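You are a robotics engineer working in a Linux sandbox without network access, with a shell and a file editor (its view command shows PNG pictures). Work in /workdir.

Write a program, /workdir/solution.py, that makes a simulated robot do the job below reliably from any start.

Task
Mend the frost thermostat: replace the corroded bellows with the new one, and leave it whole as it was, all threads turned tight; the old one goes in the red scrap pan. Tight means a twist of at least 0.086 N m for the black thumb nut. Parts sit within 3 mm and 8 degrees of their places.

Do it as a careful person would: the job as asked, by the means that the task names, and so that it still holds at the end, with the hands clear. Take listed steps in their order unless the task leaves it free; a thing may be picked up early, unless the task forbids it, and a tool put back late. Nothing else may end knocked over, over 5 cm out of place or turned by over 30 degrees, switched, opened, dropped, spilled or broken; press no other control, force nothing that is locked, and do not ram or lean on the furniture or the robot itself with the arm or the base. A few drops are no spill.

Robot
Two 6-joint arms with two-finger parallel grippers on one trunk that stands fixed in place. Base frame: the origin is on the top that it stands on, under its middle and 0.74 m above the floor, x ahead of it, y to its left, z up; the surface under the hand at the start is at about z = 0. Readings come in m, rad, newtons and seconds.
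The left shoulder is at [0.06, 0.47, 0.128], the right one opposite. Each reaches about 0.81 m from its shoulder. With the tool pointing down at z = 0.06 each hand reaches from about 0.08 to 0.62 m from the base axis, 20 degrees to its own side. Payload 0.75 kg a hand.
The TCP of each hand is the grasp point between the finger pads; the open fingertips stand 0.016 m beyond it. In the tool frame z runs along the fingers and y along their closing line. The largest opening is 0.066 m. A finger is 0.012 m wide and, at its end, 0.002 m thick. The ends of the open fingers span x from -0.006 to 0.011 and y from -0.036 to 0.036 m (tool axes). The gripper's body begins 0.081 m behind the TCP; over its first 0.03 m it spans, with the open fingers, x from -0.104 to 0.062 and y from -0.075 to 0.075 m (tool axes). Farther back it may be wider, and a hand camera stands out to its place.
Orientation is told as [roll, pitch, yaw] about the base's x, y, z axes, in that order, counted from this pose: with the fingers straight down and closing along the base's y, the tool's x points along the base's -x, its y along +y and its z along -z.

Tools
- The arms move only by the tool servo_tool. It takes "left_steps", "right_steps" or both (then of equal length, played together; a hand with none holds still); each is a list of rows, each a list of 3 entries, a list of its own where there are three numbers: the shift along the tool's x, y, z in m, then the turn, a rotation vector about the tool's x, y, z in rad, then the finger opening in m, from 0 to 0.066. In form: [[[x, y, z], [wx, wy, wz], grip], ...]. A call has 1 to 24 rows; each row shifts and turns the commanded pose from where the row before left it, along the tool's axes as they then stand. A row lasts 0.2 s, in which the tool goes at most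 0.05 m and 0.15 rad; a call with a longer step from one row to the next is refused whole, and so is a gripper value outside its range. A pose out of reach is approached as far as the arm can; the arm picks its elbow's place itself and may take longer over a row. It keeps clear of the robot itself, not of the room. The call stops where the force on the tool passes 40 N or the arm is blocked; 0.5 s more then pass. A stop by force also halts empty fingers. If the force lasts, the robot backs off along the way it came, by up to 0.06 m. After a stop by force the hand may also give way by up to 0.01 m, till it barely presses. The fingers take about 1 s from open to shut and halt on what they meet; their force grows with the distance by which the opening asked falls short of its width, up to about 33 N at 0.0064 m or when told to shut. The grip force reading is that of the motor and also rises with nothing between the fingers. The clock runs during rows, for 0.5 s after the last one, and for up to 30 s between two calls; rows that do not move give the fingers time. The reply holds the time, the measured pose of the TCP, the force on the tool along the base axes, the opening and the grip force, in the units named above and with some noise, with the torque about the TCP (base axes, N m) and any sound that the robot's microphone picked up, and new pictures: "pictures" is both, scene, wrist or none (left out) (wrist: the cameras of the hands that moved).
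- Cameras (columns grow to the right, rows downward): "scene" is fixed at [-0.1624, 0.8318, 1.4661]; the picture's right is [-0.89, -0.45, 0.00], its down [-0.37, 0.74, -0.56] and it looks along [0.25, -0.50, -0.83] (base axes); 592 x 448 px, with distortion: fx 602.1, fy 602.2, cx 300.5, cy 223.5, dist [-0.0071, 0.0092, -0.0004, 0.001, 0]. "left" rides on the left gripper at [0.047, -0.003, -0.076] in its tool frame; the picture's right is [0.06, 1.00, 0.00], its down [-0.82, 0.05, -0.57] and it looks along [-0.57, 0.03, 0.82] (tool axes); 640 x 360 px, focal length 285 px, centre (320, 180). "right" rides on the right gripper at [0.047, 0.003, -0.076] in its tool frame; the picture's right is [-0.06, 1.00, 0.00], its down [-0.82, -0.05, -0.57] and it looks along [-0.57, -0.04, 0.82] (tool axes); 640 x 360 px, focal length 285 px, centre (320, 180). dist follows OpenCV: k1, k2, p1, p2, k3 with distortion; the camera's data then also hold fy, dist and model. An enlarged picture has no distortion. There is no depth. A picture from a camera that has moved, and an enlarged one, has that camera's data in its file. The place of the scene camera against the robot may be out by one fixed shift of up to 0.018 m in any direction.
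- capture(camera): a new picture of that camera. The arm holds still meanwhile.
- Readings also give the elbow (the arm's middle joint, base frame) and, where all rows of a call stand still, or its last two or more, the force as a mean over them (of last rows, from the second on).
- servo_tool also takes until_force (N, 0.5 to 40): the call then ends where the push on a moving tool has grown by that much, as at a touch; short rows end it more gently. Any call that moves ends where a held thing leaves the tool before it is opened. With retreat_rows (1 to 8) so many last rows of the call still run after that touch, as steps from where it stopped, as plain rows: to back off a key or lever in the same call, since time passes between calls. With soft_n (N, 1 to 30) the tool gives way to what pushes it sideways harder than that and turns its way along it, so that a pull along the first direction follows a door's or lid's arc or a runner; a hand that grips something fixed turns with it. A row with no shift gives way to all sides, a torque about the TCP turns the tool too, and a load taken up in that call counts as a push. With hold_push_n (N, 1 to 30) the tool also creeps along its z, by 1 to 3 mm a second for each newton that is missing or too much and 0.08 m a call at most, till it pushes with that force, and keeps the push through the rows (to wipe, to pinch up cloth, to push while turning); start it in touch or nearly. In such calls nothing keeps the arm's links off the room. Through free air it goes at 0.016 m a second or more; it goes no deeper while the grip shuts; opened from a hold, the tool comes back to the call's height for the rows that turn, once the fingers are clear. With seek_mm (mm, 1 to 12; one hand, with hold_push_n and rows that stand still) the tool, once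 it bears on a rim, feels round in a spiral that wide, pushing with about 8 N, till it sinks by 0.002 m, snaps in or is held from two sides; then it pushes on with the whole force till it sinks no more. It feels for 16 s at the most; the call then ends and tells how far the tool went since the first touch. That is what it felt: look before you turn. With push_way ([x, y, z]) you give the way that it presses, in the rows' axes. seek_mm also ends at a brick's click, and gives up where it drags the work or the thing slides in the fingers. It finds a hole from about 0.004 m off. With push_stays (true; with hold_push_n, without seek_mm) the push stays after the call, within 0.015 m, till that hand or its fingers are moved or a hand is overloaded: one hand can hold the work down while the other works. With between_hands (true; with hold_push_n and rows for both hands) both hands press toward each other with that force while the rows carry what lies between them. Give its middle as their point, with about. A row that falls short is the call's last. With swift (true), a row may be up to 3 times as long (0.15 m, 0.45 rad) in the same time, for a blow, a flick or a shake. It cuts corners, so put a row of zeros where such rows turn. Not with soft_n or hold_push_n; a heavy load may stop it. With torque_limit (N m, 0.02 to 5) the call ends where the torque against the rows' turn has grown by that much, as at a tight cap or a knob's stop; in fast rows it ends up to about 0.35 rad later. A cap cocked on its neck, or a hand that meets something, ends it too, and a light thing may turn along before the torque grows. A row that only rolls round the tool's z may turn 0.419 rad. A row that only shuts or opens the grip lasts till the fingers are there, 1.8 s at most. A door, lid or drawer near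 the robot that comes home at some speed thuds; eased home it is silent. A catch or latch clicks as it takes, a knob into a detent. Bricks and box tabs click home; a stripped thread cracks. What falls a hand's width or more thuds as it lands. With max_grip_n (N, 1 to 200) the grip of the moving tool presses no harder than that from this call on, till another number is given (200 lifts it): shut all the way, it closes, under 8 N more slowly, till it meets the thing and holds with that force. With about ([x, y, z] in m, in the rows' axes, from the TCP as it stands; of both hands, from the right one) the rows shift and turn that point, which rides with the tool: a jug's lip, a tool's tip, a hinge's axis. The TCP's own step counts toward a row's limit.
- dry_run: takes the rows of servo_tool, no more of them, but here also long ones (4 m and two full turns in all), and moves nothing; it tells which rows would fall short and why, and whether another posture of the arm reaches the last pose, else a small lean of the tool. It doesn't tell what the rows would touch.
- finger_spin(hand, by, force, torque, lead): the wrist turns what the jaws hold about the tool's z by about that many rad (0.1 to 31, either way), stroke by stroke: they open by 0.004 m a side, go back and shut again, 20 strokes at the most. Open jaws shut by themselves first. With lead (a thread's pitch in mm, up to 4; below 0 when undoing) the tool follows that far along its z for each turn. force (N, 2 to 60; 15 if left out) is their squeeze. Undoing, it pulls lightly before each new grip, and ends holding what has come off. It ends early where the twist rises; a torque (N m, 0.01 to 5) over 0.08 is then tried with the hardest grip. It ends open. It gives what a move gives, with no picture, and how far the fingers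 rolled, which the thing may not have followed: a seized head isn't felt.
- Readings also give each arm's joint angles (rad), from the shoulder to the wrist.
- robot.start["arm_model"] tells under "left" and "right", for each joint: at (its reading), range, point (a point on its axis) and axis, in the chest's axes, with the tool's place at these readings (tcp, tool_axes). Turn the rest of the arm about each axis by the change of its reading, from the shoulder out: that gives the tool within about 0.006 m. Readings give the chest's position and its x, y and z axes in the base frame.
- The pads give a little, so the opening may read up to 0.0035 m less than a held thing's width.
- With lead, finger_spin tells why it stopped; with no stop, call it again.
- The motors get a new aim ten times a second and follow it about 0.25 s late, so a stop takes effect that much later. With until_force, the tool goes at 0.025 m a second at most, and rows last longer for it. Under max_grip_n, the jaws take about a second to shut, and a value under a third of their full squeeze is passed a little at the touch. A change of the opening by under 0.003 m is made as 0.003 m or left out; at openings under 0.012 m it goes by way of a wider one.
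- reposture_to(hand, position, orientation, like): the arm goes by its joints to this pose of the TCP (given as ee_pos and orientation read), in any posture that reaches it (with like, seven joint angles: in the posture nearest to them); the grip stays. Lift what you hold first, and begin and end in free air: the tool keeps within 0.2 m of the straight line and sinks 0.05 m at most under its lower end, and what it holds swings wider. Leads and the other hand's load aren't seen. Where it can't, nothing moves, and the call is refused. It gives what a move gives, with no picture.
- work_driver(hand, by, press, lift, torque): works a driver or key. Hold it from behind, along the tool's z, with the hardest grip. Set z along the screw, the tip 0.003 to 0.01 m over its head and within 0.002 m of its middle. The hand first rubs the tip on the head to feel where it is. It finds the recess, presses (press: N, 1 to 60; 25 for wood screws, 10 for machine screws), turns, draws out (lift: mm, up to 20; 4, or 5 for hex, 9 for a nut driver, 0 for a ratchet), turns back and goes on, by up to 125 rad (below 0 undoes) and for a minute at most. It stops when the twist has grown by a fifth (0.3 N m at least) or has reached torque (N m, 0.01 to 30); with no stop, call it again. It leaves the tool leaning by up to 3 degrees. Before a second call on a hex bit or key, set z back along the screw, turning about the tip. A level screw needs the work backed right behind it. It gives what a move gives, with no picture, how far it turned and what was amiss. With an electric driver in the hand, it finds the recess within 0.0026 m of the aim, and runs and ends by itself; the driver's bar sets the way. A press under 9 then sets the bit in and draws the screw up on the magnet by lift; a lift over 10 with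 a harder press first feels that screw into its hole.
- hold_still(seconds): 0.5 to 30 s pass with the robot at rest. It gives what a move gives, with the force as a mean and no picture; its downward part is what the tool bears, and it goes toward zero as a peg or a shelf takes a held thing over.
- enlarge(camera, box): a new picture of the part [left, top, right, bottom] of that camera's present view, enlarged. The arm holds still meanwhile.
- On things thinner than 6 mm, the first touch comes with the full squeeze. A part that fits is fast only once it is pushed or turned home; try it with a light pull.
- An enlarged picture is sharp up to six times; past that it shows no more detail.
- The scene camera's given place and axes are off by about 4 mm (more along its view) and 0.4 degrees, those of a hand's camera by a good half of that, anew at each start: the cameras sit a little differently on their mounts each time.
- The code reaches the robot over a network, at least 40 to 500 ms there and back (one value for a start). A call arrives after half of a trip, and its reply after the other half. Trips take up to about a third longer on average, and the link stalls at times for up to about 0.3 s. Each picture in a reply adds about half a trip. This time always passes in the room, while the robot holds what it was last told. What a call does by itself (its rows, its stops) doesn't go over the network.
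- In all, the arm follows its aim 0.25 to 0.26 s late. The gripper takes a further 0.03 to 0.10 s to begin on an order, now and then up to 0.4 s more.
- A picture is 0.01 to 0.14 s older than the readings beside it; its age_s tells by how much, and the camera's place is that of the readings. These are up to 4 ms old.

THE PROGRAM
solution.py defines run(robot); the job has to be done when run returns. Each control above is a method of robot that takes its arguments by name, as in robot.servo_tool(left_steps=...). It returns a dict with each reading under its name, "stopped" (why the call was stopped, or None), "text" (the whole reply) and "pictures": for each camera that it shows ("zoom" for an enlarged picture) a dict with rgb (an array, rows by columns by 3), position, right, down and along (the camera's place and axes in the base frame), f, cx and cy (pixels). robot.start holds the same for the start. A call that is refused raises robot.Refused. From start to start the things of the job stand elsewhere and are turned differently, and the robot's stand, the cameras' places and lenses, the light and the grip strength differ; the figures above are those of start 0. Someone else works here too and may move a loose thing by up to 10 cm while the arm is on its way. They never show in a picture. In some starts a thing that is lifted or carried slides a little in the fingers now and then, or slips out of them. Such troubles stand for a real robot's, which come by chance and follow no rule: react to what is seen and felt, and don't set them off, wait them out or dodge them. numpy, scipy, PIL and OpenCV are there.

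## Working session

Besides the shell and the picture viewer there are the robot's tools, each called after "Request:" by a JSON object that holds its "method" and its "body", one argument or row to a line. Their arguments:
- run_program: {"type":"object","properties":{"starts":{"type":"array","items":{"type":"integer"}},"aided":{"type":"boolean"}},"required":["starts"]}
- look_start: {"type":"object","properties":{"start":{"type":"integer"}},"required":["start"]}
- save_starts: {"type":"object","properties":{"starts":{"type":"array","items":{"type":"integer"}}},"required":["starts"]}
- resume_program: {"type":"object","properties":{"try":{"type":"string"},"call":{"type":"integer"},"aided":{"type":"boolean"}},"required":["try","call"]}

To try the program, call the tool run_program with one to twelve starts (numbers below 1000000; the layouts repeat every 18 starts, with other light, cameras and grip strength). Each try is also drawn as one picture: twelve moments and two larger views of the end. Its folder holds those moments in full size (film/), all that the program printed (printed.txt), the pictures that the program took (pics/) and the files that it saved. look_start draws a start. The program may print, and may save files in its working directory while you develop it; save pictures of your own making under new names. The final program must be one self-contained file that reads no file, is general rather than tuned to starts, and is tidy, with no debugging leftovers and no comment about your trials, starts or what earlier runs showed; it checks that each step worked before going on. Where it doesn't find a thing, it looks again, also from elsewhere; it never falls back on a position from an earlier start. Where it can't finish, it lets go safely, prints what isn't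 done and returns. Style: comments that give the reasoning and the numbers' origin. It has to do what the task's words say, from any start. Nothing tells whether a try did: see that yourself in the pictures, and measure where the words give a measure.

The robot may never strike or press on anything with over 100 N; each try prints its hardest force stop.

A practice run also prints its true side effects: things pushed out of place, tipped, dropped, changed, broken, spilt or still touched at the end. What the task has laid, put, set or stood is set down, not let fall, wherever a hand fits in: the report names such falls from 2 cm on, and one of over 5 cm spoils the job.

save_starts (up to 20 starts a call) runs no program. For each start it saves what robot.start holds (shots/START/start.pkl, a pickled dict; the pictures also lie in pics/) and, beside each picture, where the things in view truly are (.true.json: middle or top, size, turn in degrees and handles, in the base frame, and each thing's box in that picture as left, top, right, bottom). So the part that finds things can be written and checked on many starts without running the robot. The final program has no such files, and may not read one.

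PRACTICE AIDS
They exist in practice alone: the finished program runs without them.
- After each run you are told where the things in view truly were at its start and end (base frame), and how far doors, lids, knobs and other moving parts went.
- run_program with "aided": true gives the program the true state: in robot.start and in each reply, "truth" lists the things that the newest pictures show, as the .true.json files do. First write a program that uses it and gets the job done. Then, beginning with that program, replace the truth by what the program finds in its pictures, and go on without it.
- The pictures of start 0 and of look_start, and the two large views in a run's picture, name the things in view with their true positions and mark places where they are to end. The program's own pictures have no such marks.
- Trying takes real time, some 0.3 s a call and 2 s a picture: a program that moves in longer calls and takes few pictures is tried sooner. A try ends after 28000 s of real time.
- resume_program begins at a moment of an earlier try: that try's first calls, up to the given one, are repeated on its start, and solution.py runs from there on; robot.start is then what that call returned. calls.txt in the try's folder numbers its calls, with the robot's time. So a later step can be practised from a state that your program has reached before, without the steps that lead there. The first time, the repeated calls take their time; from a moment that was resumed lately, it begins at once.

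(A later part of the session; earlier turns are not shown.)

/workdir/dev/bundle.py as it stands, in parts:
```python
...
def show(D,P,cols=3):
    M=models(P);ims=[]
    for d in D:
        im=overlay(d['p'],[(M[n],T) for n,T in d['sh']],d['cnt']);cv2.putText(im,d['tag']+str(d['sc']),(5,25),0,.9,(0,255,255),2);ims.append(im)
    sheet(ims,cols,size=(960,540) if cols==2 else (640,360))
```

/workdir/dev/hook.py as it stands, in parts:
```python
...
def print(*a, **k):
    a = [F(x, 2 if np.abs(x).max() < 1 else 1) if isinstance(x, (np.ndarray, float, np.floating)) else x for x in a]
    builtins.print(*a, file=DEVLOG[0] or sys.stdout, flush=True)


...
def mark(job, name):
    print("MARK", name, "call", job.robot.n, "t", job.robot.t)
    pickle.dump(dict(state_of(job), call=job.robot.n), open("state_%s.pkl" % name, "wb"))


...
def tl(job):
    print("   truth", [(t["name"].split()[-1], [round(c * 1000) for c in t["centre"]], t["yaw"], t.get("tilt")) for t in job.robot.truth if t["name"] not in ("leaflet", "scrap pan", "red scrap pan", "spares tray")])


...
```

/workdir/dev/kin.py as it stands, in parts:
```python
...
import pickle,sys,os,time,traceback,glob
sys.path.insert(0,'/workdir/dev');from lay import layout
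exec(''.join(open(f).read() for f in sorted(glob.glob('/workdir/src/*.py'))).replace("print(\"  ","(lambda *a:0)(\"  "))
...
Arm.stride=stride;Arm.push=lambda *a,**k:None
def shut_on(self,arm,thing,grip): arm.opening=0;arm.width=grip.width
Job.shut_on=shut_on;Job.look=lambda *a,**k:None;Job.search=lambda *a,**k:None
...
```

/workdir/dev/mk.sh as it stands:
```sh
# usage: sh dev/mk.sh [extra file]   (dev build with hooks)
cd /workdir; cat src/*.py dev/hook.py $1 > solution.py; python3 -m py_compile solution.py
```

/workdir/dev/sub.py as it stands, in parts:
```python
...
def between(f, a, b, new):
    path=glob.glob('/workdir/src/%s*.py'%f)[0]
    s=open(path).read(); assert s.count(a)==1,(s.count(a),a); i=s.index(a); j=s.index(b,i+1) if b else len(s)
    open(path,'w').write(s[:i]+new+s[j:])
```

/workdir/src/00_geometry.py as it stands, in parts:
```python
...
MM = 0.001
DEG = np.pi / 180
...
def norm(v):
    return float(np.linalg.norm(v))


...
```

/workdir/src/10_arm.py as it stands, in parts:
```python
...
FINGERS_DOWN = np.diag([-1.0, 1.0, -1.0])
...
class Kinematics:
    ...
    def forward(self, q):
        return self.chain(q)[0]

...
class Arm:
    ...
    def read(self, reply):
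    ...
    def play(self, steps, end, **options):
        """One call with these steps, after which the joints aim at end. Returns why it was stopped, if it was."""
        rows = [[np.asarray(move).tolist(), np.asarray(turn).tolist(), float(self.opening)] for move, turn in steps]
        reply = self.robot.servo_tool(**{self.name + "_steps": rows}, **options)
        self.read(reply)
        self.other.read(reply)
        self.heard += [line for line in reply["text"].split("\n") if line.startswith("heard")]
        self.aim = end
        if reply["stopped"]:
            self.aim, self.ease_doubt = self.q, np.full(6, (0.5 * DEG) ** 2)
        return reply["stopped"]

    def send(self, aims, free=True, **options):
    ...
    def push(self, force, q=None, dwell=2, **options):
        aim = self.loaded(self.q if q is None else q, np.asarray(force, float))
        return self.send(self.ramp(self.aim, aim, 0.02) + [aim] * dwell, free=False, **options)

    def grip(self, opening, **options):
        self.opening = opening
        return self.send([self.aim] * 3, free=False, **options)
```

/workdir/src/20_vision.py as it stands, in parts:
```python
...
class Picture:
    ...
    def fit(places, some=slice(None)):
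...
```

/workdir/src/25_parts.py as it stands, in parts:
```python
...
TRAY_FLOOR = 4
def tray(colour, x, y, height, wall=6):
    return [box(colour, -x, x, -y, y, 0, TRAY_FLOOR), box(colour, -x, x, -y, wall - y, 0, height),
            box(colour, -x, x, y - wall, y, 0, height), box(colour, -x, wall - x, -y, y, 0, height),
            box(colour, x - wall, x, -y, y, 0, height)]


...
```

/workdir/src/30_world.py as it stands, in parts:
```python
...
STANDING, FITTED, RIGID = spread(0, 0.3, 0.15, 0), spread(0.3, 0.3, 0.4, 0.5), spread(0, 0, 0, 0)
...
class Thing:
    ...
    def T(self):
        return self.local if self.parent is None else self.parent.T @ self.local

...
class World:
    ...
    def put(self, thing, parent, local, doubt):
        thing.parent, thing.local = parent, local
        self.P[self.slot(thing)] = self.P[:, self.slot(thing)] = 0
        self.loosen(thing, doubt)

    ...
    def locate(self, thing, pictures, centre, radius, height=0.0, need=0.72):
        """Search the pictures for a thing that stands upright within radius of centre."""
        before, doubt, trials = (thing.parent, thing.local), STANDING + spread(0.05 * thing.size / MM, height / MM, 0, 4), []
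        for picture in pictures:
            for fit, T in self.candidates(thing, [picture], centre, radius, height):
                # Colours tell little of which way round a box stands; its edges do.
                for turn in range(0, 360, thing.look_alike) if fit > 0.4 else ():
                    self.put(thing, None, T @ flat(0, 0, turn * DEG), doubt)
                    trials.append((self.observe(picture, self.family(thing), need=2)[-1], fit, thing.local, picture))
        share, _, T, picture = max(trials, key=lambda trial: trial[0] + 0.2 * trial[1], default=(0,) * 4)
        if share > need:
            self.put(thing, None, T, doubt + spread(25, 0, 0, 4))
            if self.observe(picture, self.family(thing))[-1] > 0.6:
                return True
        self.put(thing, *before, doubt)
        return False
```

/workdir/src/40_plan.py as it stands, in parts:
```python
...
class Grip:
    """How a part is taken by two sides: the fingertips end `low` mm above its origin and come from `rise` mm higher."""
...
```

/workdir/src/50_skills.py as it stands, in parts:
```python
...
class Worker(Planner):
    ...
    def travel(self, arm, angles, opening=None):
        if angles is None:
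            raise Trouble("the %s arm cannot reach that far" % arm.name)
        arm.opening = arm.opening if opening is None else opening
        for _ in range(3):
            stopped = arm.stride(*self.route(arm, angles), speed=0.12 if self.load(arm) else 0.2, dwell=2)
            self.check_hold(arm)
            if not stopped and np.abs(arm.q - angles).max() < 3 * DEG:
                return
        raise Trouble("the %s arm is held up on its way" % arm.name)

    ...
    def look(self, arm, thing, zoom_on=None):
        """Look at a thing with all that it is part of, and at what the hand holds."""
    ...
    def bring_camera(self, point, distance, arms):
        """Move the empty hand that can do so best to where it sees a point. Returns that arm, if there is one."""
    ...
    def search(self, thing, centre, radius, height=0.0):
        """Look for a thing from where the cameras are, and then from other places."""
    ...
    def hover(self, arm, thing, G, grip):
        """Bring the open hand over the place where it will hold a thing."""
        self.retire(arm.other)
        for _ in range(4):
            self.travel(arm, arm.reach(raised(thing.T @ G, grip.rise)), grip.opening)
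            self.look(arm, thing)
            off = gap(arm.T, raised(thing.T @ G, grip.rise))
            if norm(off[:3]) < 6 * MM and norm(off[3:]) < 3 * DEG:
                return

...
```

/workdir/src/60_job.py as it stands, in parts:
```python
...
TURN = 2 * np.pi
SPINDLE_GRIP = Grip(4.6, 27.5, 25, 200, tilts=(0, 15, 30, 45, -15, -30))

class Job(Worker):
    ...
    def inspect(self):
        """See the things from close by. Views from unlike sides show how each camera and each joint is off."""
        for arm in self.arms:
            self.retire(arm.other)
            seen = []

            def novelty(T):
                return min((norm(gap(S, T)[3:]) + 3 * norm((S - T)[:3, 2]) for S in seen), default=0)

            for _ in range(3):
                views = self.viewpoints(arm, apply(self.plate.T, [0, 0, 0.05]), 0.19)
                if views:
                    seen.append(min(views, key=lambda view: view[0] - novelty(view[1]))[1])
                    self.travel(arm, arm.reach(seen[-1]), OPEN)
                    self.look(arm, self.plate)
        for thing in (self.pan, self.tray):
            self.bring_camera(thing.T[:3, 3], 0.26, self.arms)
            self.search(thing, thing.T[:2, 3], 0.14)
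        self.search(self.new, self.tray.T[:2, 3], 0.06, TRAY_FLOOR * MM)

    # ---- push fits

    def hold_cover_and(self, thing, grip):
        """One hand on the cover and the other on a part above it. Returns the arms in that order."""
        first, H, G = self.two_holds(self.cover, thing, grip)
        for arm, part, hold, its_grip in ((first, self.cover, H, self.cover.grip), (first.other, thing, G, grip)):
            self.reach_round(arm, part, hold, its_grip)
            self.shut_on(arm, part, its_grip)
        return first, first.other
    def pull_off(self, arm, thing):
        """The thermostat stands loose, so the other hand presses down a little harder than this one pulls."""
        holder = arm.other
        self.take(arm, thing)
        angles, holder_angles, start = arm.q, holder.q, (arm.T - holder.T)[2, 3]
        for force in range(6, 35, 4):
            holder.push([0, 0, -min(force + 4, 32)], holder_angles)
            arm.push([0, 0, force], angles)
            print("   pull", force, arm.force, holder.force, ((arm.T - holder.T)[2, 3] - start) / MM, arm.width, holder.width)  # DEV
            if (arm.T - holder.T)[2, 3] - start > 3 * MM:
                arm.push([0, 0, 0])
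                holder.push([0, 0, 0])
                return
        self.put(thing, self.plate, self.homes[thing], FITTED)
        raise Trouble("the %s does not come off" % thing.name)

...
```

```bash
cd /workdir/runs/038_start13; cut -c1-420 dev.txt | grep -v "^  File\|^    [a-z~^]\|^left_\|^right_\|^chest" | head -90
```

```text
MARK 3 call 71 t 154.3
  p1 c74 r thermo 0.97 n=117 d=-0.0,-1.6,0.1 0.2 e 2,1,-0 -0
  p2 c81 l thermo 0.97 n=62 d=1.0,0.6,0.4 0.6 e 2,1,-0 0
MARK h call 88 t 191.9
   c89 left 12 L -0.4,-1.2,-0.2,0.1,-1.3,-0.3 R -0.26,0.43,-0.25,-0.82,-0.14,0.33 q 69.6,35.8,70.2,5.1,45.2,-9.0 F -3.2,4.8,9.5 4.7
   [90] servo_tool None | heard: pop
   c90 right 9 L -0.4,-1.2,-0.3,0.1,-1.1,-0.3 R -0.2,2.7,0.6,-1.5,0.1,-0.1 q 45.9,8.9,120.6,38.2,42.7,94.9 F 0.3,0.3,-12.3 55.0
   pull 6 0.3,0.3,-12.3 1.6,-4.1,15.9 1.5 0.06 0.00
   c91 left 5 L -0.3,-1.9,-0.5,0.1,-1.5,-0.1 R -0.2,2.7,0.6,-1.4,0.1,-0.1 q 69.7,35.8,70.2,4.9,45.4,-8.8 F 3.9,-9.3,21.9 4.6
   c92 right 4 L -0.3,-1.9,-0.5,0.1,-1.5,-0.1 R -0.3,3.1,0.7,-2.1,0.4,-0.2 q 45.8,8.9,120.5,38.4,42.9,94.8 F -2.2,-0.7,-17.3 55.0
   pull 10 -2.2,-0.7,-17.3 2.7,-8.4,21.6 2.4 0.06 0.00
   c93 left 5 L -0.3,-2.5,-0.7,-0.1,-1.7,0.2 R -0.3,3.1,0.7,-1.9,0.4,-0.2 q 69.7,35.7,70.2,4.6,45.5,-8.5 F 2.3,-7.3,25.0 4.6
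   c94 right 4 L -0.3,-2.5,-0.6,-0.2,-1.7,0.3 R -0.4,3.5,0.9,-2.2,0.1,-1.0 q 45.7,8.9,120.6,39.0,42.6,94.0 F 3.2,1.1,-20.3 55.0
   pull 14 3.2,1.1,-20.3 1.9,-3.4,25.8 2.6 0.06 0.00
   c95 left 5 L -0.3,-3.2,-1.0,-0.0,-1.7,0.1 R -0.3,3.5,1.0,-1.9,-0.0,-0.9 q 69.7,35.7,70.1,4.5,45.8,-8.6 F 1.8,-3.9,28.9 4.6
   c96 right 4 L -0.4,-3.2,-0.9,0.0,-1.8,0.0 R -0.3,3.9,1.2,-2.7,0.1,-0.8 q 45.8,8.9,120.7,39.2,42.5,94.2 F -1.4,-1.1,-26.0 55.0
   pull 18 -1.4,-1.1,-26.0 0.5,-1.9,28.5 2.7 0.06 0.00
   c97 left 5 L -0.3,-3.8,-1.2,0.1,-2.0,0.0 R -0.2,3.8,1.2,-2.6,-0.0,-0.8 q 69.7,35.7,70.1,4.6,45.9,-8.7 F 0.5,-2.1,32.7 4.6
   c98 right 4 L -0.4,-3.8,-1.2,0.2,-2.0,-0.0 R -0.2,4.3,1.3,-3.3,0.1,-0.7 q 45.8,8.9,120.6,39.3,42.5,94.3 F -1.0,-2.0,-29.5 55.0
   pull 22 -1.0,-2.0,-29.5 0.3,-2.4,32.3 2.7 0.06 0.00
   c99 left 5 L -0.3,-4.5,-1.4,0.3,-2.2,-0.1 R -0.2,4.3,1.3,-3.3,0.1,-0.7 q 69.7,35.7,70.1,4.6,46.1,-8.8 F 0.4,-2.9,36.6 4.6
   [100] servo_tool stopped in row 3 (left hand): the force on the tool passed its limit at 45 N (the readings are from after the stop); the commanded pose is now the measured one | stops so far: 1, the hardest at 45 N | stopped in row 3 (left hand): the force on the tool passed its limit at 45 N (the readings are from after the stop); the commanded pose is now the measured one
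   c100 right 4 L -0.4,-4.5,-1.4,0.3,-2.2,-0.1 R 0.00,0.00,0.00,0.00,0.00,0.00 q 45.8,8.8,120.6,39.4,42.5,94.4 F 0.7,-1.4,-0.1 55.0
t: 213.1
right joints allow a turn about the tool's z of: [1.396, -4.712]
stops so far: 1, the hardest at 45 N
stopped in row 3 (left hand): the force on the tool passed its limit at 45 N (the readings are from after the stop); the commanded pose is now the measured one
   pull 26 0.7,-1.4,-0.1 -2.6,4.6,-0.1 3.0 0.06 0.00
   c101 left 4 L -0.4,-4.8,-1.5,0.4,-2.3,-0.1 R 0.02,-0.00,-0.02,-0.08,0.00,0.02 q 69.7,35.6,70.1,4.6,46.2,-8.8 F -1.8,2.3,0.8 4.6
   c102 right 16 L -0.9,-5.8,-1.6,0.3,-2.1,-0.1 R -0.9,4.2,1.5,-2.6,0.2,-0.8 q 45.2,8.0,120.6,41.5,42.4,94.2 F 2.6,-7.0,-26.6 55.0
   pull 30 2.6,-7.0,-26.6 0.0,8.9,10.4 1.7 0.06 0.00
   c103 left 3 L -1.0,-5.9,-1.6,0.3,-2.1,-0.1 R -1.0,4.1,1.5,-2.5,0.2,-0.8 q 69.0,34.6,70.0,4.5,46.4,-8.8 F 0.0,8.5,11.2 4.6
   c104 right 4 L -1.0,-5.9,-1.7,0.3,-2.0,-0.1 R -1.0,4.4,1.6,-3.1,0.2,-0.8 q 45.1,7.8,120.5,41.7,42.4,94.2 F 3.1,-10.4,-29.1 55.0
   pull 34 3.1,-10.4,-29.1 -0.3,10.4,12.3 1.9 0.06 0.00
   c105 left 24 L -0.4,-3.4,0.3,0.1,-2.7,0.1 R -0.3,1.5,0.5,0.2,0.1,-0.7 q 69.0,30.2,69.3,4.9,44.5,-8.8 F 1.6,-5.5,-4.0 19.6
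   c106 left 3 L -0.4,-3.6,0.4,0.3,-2.9,0.1 R -0.3,1.5,0.4,0.2,0.2,-0.7 q 69.0,29.7,69.3,5.2,44.3,-8.9 F 1.9,-6.4,-3.8 19.6
   c107 left 11 L -0.6,-0.9,3.5,0.6,-4.0,-0.5 R -0.36,0.47,0.22,0.48,0.05,-0.66 q 68.9,26.0,67.7,5.8,45.5,-8.8 F 8.5,-20.9,-14.7 19.7
   [108] servo_tool stopped in row 3 (left hand): the force on the tool passed its limit at 40 N (the readings are from after the stop) (hand on the other arm); the commanded pose is now the measured one | stops so far: 2, the hardest at 45 N | stopped in row 3 (left hand): the force on the tool passed its limit at 40 N (the readings are from after the stop) (hand on the other arm); the commanded pose is now the meas
   c108 left 17 L 0.00,0.00,0.00,0.00,0.00,0.00 R -0.42,0.48,0.15,0.57,0.12,-0.76 q 68.5,25.6,68.5,6.4,44.6,-9.3 F -3.7,12.5,-5.8 19.6
t: 232.0
left joints allow a turn about the tool's z of: [2.793, -3.142]
stops so far: 2, the hardest at 45 N
stopped in row 3 (left hand): the force on the tool passed its limit at 40 N (the readings are from after the stop) (hand on the other arm); the commanded pose is now the measured one
   c109 left 18 L -1.5,-0.4,0.5,1.1,-0.8,-1.1 R -0.48,0.49,0.20,0.70,0.15,-0.80 q 31.1,-38.3,102.7,11.9,101.7,-41.1 F 4.4,-5.5,7.2 19.6
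   [110] reposture_to None | stops so far: 2, the hardest at 45 N
237.2 -0.20,-0.01,0.04,0.09,0.14,-0.20
   c111 left 10 L -0.03,0.73,-0.07,0.18,0.21,-0.16 R -0.51,0.49,0.24,0.73,0.14,-0.87 q 56.8,-47.9,111.1,-12.3,87.9,23.7 F 3.6,-3.0,8.6 19.6
END calls 111 pictures 2 real 131
```

```bash
cd /workdir; python3 - <<'E'
import sys;sys.path.insert(0,'/workdir/dev');from sub import *
sub('10','''        if reply["stopped"]:
            self.aim, self.ease_doubt = self.q, np.full(6, (0.5 * DEG) ** 2)
        return reply["stopped"]
''','''        # A stop makes the measured pose the commanded one, for both arms.
        for arm in (self, self.other) if reply["stopped"] else ():
            arm.aim, arm.ease_doubt = arm.q, np.full(6, (0.5 * DEG) ** 2)
        return reply["stopped"]

    def resync(self):
        """Rows are steps from a commanded pose that is never told. In free air, this makes it known again."""
        self.aim, T = self.q, self.kin.forward(self.q)
        reply = self.robot.reposture_to(hand=self.name, position=T[:3, 3].tolist(), like=np.insert(self.q, 2, 0).tolist(),
                                        orientation=Rotation.from_matrix(T[:3, :3] @ FINGERS_DOWN).as_euler("xyz").tolist())
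        self.read(reply)
''')
sub('50','''            if not stopped and np.abs(arm.q - angles).max() < 3 * DEG:
                return
''','''            if not stopped:
                if np.abs(arm.q - angles).max() < 3 * DEG:
                    return
                arm.resync()
''')
between('60','        angles, holder_angles, start =','        self.put(thing, self.plate, self.homes[thing], FITTED)','''        angles, holder_angles, start, arm.heard = arm.q, holder.q, (arm.T - holder.T)[2, 3], []
        for force in range(6, 27, 4):        # friction adds some 7 N to the reading, and at 40 N the robot stops
            stopped = holder.push([0, 0, -min(force + 4, 25)], holder_angles) or arm.push([0, 0, force], angles)
            print("   pull", force, arm.force, holder.force, ((arm.T - holder.T)[2, 3] - start) / MM, arm.width, holder.width)  # DEV
            free = "pop" in str(arm.heard) or (arm.T - holder.T)[2, 3] - start > 2.5 * MM
            if free or stopped:
                break
        arm.push([0, 0, 0])
        holder.push([0, 0, 0])
        if free:
            return
''')
sub('60','Grip(4.6, 27.5,','Grip(4.6, 28.3,')
between('60','        for thing in (self.pan, self.tray):','    # ---- push fits','''        self.bring_camera(self.tray.T[:3, 3], 0.24, self.arms)
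        self.search(self.new, self.tray.T[:2, 3], 0.08, TRAY_FLOOR * MM)

''')
sub('30','height / MM, 0, 4), []','0.4 * height / MM, 0, 4), []')
sub('50','''            if norm(off[:3]) < 6 * MM''','''            print("   hover", off[:3] / MM, off[3:] / DEG, arm.ease / DEG)  # DEV
            if norm(off[:3]) < 6 * MM''')
s=open('/workdir/dev/kin.py').read().replace("arm.opening=0;arm.width=grip.width","arm.opening=0;arm.width=grip.width;arm.hold=grip");open('/workdir/dev/kin.py','w').write(s)
E
cat > dev/r1.py <<'E'
RESUME, FIRST, LAST = ("037_start13", "3"), 3, 9
def extra(job):
    arm, home = job.fit(job.bridge)
    job.notes["home"] = home
    mark(job, "b")
    job.look(arm, job.plate); tl(job)
E
sh dev/mk.sh dev/r1.py; cat > dev/show.sh <<'E'
# usage: sh dev/show.sh run [grep -v pattern]
cut -c1-${W:-150} /workdir/runs/$1*/dev.txt | grep -v "^  File\|^    [a-z~^(]\|^  *[~^]*$\|^MARK" | grep -v "${2:-zzzz}"
E
```

```text
(no output)
```

Request:
{"method": "resume_program", "body": {
  "try": "037_start13",
  "call": 70,
  "aided": true
}}

```text
start 13: the program ran to its end; ended at 582 s after 202 calls; force stops 0; side effects: none; picture: runs/039_start13/film.png
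truly, at the start (base frame, m): thermostat wall plate middle [0.26, -0.099, 0.025], turned -76.0 degrees; new bellows middle [0.159, 0.18, 0.015], turned -76.0 degrees; vented cover middle [0.26, -0.099, 0.034], turned -76.0 degrees; temperature knob middle [0.262, -0.107, 0.067], turned -76.0 degrees; red scrap pan top [0.24, -0.32, 0.004], turned -90.0 degrees; scrap pan middle [0.24, -0.32, 0.015], turned -90.0 degrees; leaflet middle [0.477, -0.041, 0.133], turned -85.0 degrees
truly, at the end (base frame, m): thermostat wall plate middle [0.249, -0.07, 0.025], turned 15.0 degrees; new bellows middle [0.159, 0.18, 0.015], turned -76.0 degrees; switch bridge middle [0.257, -0.067, 0.051], turned 15.0 degrees; black thumb nut middle [0.22, -0.077, 0.051], turned 70.0 degrees; black thumb nut middle [0.294, -0.057, 0.046], turned 15.0 degrees; vented cover middle [0.24, 0.056, 0.024], turned -171.0 degrees; temperature knob middle [0.215, -0.195, 0.01], turned -157.0 degrees; corroded bellows middle [0.257, -0.068, 0.022], turned 15.0 degrees; red scrap pan top [0.24, -0.32, 0.004], turned -90.0 degrees; leaflet middle [0.477, -0.041, 0.133], turned -85.0 degrees; scrap pan middle [0.24, -0.32, 0.015], turned -90.0 degrees; spares tray middle [0.159, 0.18, 0.012], turned -76.0 degrees
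EXC <run_path>.Lost: the thermostat is not where it was
```

```bash
cd /workdir; sh dev/show.sh 039
```

```text
STEP 3 take off the cover real 0
  p1 c74 r thermo 0.97 n=117 d=0.2,-1.7,0.1 0.3 e 2,1,-0 -0
   hover -3.6,-0.6,-0.4 -0.14,0.02,0.53 0.2,-1.3,-0.0,0.3,-0.1,0.1
  p2 c80 l thermo 0.96 n=57 d=0.5,-0.4,0.2 0.2 e 2,-0,-0 0
   hover -0.4,0.7,-5.4 0.51,0.48,-0.00 0.3,-1.5,-0.3,0.5,0.1,-0.1
   [87] servo_tool None | heard: pop
   pull 6 -2.6,-3.2,-12.9 1.5,-8.2,17.2 2.6 0.06 0.00
  p3 c97 r cover 0.84 n=81 d=0.2,0.2,-3.0 1.8 e -0,-0,5 1
  p3 c97 r thermo 0.76 n=83 d=-2.7,-0.7,-1.2 0.5 e 3,-1,-0 0
     sink 1.0 2.5 3.7 -0.51,-0.80
     sink -1.5 2.3 5.2 -0.55,-0.78
  p4 c103 r cover 0.89 n=119 d=2.2,1.3,-0.3 0.6 e 2,-1,-0 -0
STEP 4 undo one nut real 98
  p5 c105 r thermo 0.96 n=272 d=-0.7,-0.8,-0.6 0.2 e 3,-0,-0 -0
   hover -2.9,3.0,-0.7 0.00,-0.03,0.49 0.5,-1.6,-0.4,0.0,-0.2,0.0
  p6 c108 r thermo 0.90 n=398 d=-0.1,0.3,0.2 0.3 e 3,-0,-0 -0
   hover -0.8,-4.2,-3.6 -0.57,0.47,-0.35 0.1,-1.7,0.5,0.4,-0.1,-0.1
   stroke 0.00 2.1,2.0,20.7 -0.15,-0.02,-0.06 0.3,-0.1,18.8 0.01
  p7 c120 r thermo 0.90 n=366 d=0.6,-0.2,-0.2 0.5 e 3,-0,-0 0
   stroke 0.91 2.3,0.7,10.3 -0.03,0.11,-0.09 0.4,-0.8,18.0 0.01
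  p8 c128 r thermo 0.85 n=369 d=0.7,-1.2,-0.1 0.6 e 3,-1,-0 -0
   stroke 1.82 0.9,1.2,11.5 -0.15,-0.02,-0.02 0.1,-0.6,17.5 0.01
  p9 c136 r thermo 0.87 n=356 d=0.4,-1.9,-0.1 1.0 e 3,-1,-0 -0
   stroke 2.73 1.8,1.3,8.5 0.02,-0.08,-0.04 -0.1,-0.3,17.4 0.01
  p10 c144 r thermo 0.89 n=350 d=-0.2,-1.1,-0.1 0.6 e 2,-2,-0 0
   stroke 3.63 3.7,5.5,9.5 0.13,-0.13,-0.03 -0.2,-1.1,18.8 0.01
  p11 c152 r thermo 0.91 n=352 d=-0.1,-1.3,-0.1 0.8 e 3,-1,-0 0
   stroke 4.54 2.0,4.5,11.6 -0.35,0.09,-0.06 -0.2,-1.6,18.7 0.01
  p12 c160 r thermo 0.84 n=354 d=0.1,-2.4,-0.1 1.2 e 3,-1,-0 -1
   stroke 5.45 2.7,4.4,11.1 -0.20,0.10,-0.04 -1.1,-1.9,18.6 0.01
  p13 c167 r thermo 0.64 n=228 d=-0.2,-2.3,-0.0 3.1 e 4,-1,-0 0
  p14 c170 r thermo 0.66 n=203 d=0.7,-1.1,3.1 1.2 e 4,-1,3 0
   lift True 2.2 4.9
  p15 c175 r thermo 0.88 n=317 d=-1.7,-0.2,-0.0 1.6 e 2,-1,-0 -0
   stroke 6.36 0.3,-0.7,10.1 -0.07,0.07,-0.34 0.1,-3.1,16.5 0.01
  p16 c182 r thermo FAIL 0.12 n=262 d=0.0,0.0,0.0 0.0 e 36,-3,-0 57
  p16 c182 r thermo FAIL 0.19 n=263 d=0.0,0.0,0.0 0.0 e 36,-3,-0 57
   TROUBLE the thermostat is not where it was
  p17 c185 r thermo 0.93 n=526 d=0.1,2.1,0.2 4.0 e 3,-1,0 -0
  p18 c187 r thermo 0.92 n=255 d=-0.0,0.6,-0.2 0.3 e 3,-1,0 -0
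   hover -1.3,-0.9,-0.7 -0.12,-0.27,-0.38 0.0,-1.7,0.4,0.5,-0.7,-0.3
  p19 c190 r thermo 0.87 n=331 d=-0.1,-0.4,-0.2 0.1 e 3,-0,0 -0
   hover 0.37,0.44,-0.23 -0.53,0.30,-0.13 -0.1,-1.2,-0.3,0.6,0.1,-0.3
   stroke 7.27 0.4,0.8,11.4 0.05,-0.07,-0.31 1.4,-0.3,17.7 0.01
  p20 c197 r thermo FAIL 0.07 n=344 d=0.0,0.0,0.0 0.0 e 16,-17,0 41
  p20 c197 r thermo FAIL 0.09 n=342 d=0.0,0.0,0.0 0.0 e 16,-17,0 41
   TROUBLE the thermostat is not where it was
  p21 c200 r thermo FAIL 0.35 n=218 d=0.0,-0.0,-0.0 0.0 e 4,-1,0 0
  p22 c203 r thermo 0.94 n=381 d=0.2,-0.0,-0.4 3.0 e 2,0,0 0
  p23 c205 r thermo 0.92 n=442 d=-0.9,-0.3,0.1 0.1 e 3,1,0 0
   hover 0.97,-0.05,0.40 -0.07,-0.10,0.45 0.1,-1.2,-0.4,0.3,-0.2,-0.5
  p24 c208 r thermo 0.85 n=335 d=-0.1,0.1,0.1 0.1 e 3,1,0 -0
   hover -0.9,-1.3,-3.1 -0.17,0.22,0.00 -0.0,-1.2,0.4,0.5,-0.8,-0.6
   stroke 8.18 0.6,2.6,12.1 0.06,0.13,-0.38 2.7,-0.8,17.9 0.01
  p25 c216 r thermo FAIL 0.14 n=215 d=0.0,0.0,0.0 0.0 e 3,-22,0 45
  p25 c216 r thermo FAIL 0.12 n=251 d=0.0,0.0,0.0 0.0 e 3,-22,0 45
   TROUBLE the thermostat is not where it was
  p26 c219 r thermo 0.82 n=425 d=1.9,0.7,0.3 0.6 e 3,1,0 0
  p27 c221 r thermo 0.85 n=291 d=0.0,-0.3,-0.3 0.8 e 3,-0,-0 -1
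   hover 0.1,-0.6,-1.5 0.4,-0.3,-1.1 -0.2,-1.2,0.0,0.5,-0.7,-0.3
  p28 c224 r thermo 0.90 n=458 d=0.4,0.1,-0.1 0.6 e 2,0,-0 -0
   hover -1.5,-0.5,0.5 -0.35,0.17,0.89 -0.1,-1.3,-0.1,0.6,-0.2,-0.5
   stroke 9.09 0.4,-0.9,11.2 0.10,0.11,-0.35 2.0,0.1,18.0 0.01
  p29 c232 r thermo FAIL 0.15 n=348 d=0.0,0.0,0.0 0.0 e -13,-14,-0 43
  p29 c232 r thermo FAIL 0.15 n=383 d=0.0,0.0,0.0 0.0 e -13,-14,-0 43
   TROUBLE the thermostat is not where it was
  p30 c235 r thermo 0.88 n=398 d=-0.2,0.7,-0.5 1.8 e 2,1,-0 -1
  p31 c237 r thermo 0.81 n=345 d=-0.1,-0.5,0.2 0.1 e 2,1,-0 -1
   hover 0.1,0.5,-1.7 0.05,-0.06,0.33 -0.2,-1.3,0.2,0.6,-0.9,-0.7
  p32 c240 r thermo 0.93 n=261 d=0.1,-0.2,0.1 0.2 e 2,1,-0 -1
   hover -0.6,-0.5,2.8 -0.28,-0.18,-0.82 -0.0,-1.6,-0.2,0.1,-0.2,-0.1
   stroke 9.99 -0.5,-0.9,8.7 0.35,-0.08,-0.24 0.4,0.3,17.7 0.01
  p33 c249 r thermo FAIL 0.06 n=384 d=0.0,0.0,0.0 0.0 e -19,4,-0 44
  p33 c249 r thermo FAIL 0.11 n=331 d=0.0,0.0,0.0 0.0 e -19,4,-0 44
   TROUBLE the thermostat is not where it was
  p35 c255 r thermo 0.85 n=344 d=-0.5,-0.7,-0.2 1.6 e 1,0,-0 -0
  p36 c257 r thermo 0.78 n=357 d=0.8,-1.3,0.4 0.2 e 2,-1,0 -0
   hover 1.6,0.8,-0.2 -0.37,-0.11,0.02 -0.2,-1.2,-0.5,0.4,-0.1,-0.5
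  p37 c260 r thermo 0.90 n=272 d=-0.1,0.0,-0.0 0.1 e 2,-0,0 -0
   hover -2.0,-0.1,-1.4 0.07,-0.06,-0.44 0.1,-1.5,0.1,0.5,-0.7,-0.0
   stroke 10.90 0.8,1.8,12.9 -0.11,0.03,-0.28 -0.1,-0.8,17.0 0.01
  p38 c270 r thermo FAIL 0.10 n=231 d=0.0,-0.0,0.0 0.0 e -12,19,0 45
  p38 c270 r thermo FAIL 0.12 n=223 d=0.0,-0.0,0.0 0.0 e -12,19,0 45
   TROUBLE the thermostat is not where it was
Traceback (most recent call last):
<run_path>.Lost: the thermostat is not where it was

END calls 272 pictures 38 real 436
```

```bash
cd /workdir && wc -l src/*.py dev/*.py && ls
```

```text
    78 src/00_geometry.py
   229 src/10_arm.py
   316 src/20_vision.py
    37 src/25_parts.py
   196 src/30_world.py
   172 src/40_plan.py
   227 src/50_skills.py
   271 src/60_job.py
    54 dev/bundle.py
    14 dev/cal.py
    27 dev/cal2.py
    29 dev/cal3.py
    12 dev/cal4.py
    16 dev/dims.py
    20 dev/e1.py
     9 dev/e10.py
    13 dev/e11.py
    15 dev/e12.py
    12 dev/e13.py
    13 dev/e14.py
    24 dev/e15.py
    23 dev/e16.py
    11 dev/e17.py
    17 dev/e18.py
    23 dev/e19.py
    18 dev/e2.py
    16 dev/e20.py
    12 dev/e3.py
    11 dev/e4.py
    15 dev/e5.py
    21 dev/e6.py
    23 dev/e7.py
    12 dev/e8.py
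    19 dev/e9.py
    10 dev/f1.py
    77 dev/h.py
   147 dev/hook.py
    24 dev/i1.py
    25 dev/i2.py
    12 dev/i3.py
    16 dev/i4.py
    29 dev/i5.py
    51 dev/kin.py
     0 dev/kin_extra.py
    13 dev/lay.py
    20 dev/lib.py
    28 dev/m0.py
    12 dev/mont.py
    15 dev/plot.py
     6 dev/r1.py
    20 dev/replay.py
    10 dev/sub.py
    18 dev/sv.py
    13 dev/sv2.py
    19 dev/t1.py
    23 dev/t2.py
    10 dev/t3.py
   136 dev/v0.py
   108 dev/v1.py
    30 dev/x0.py
    97 dev/x1.py
  2974 total
__pycache__
dev
pics
runs
shots
solution.py
src
start0
```

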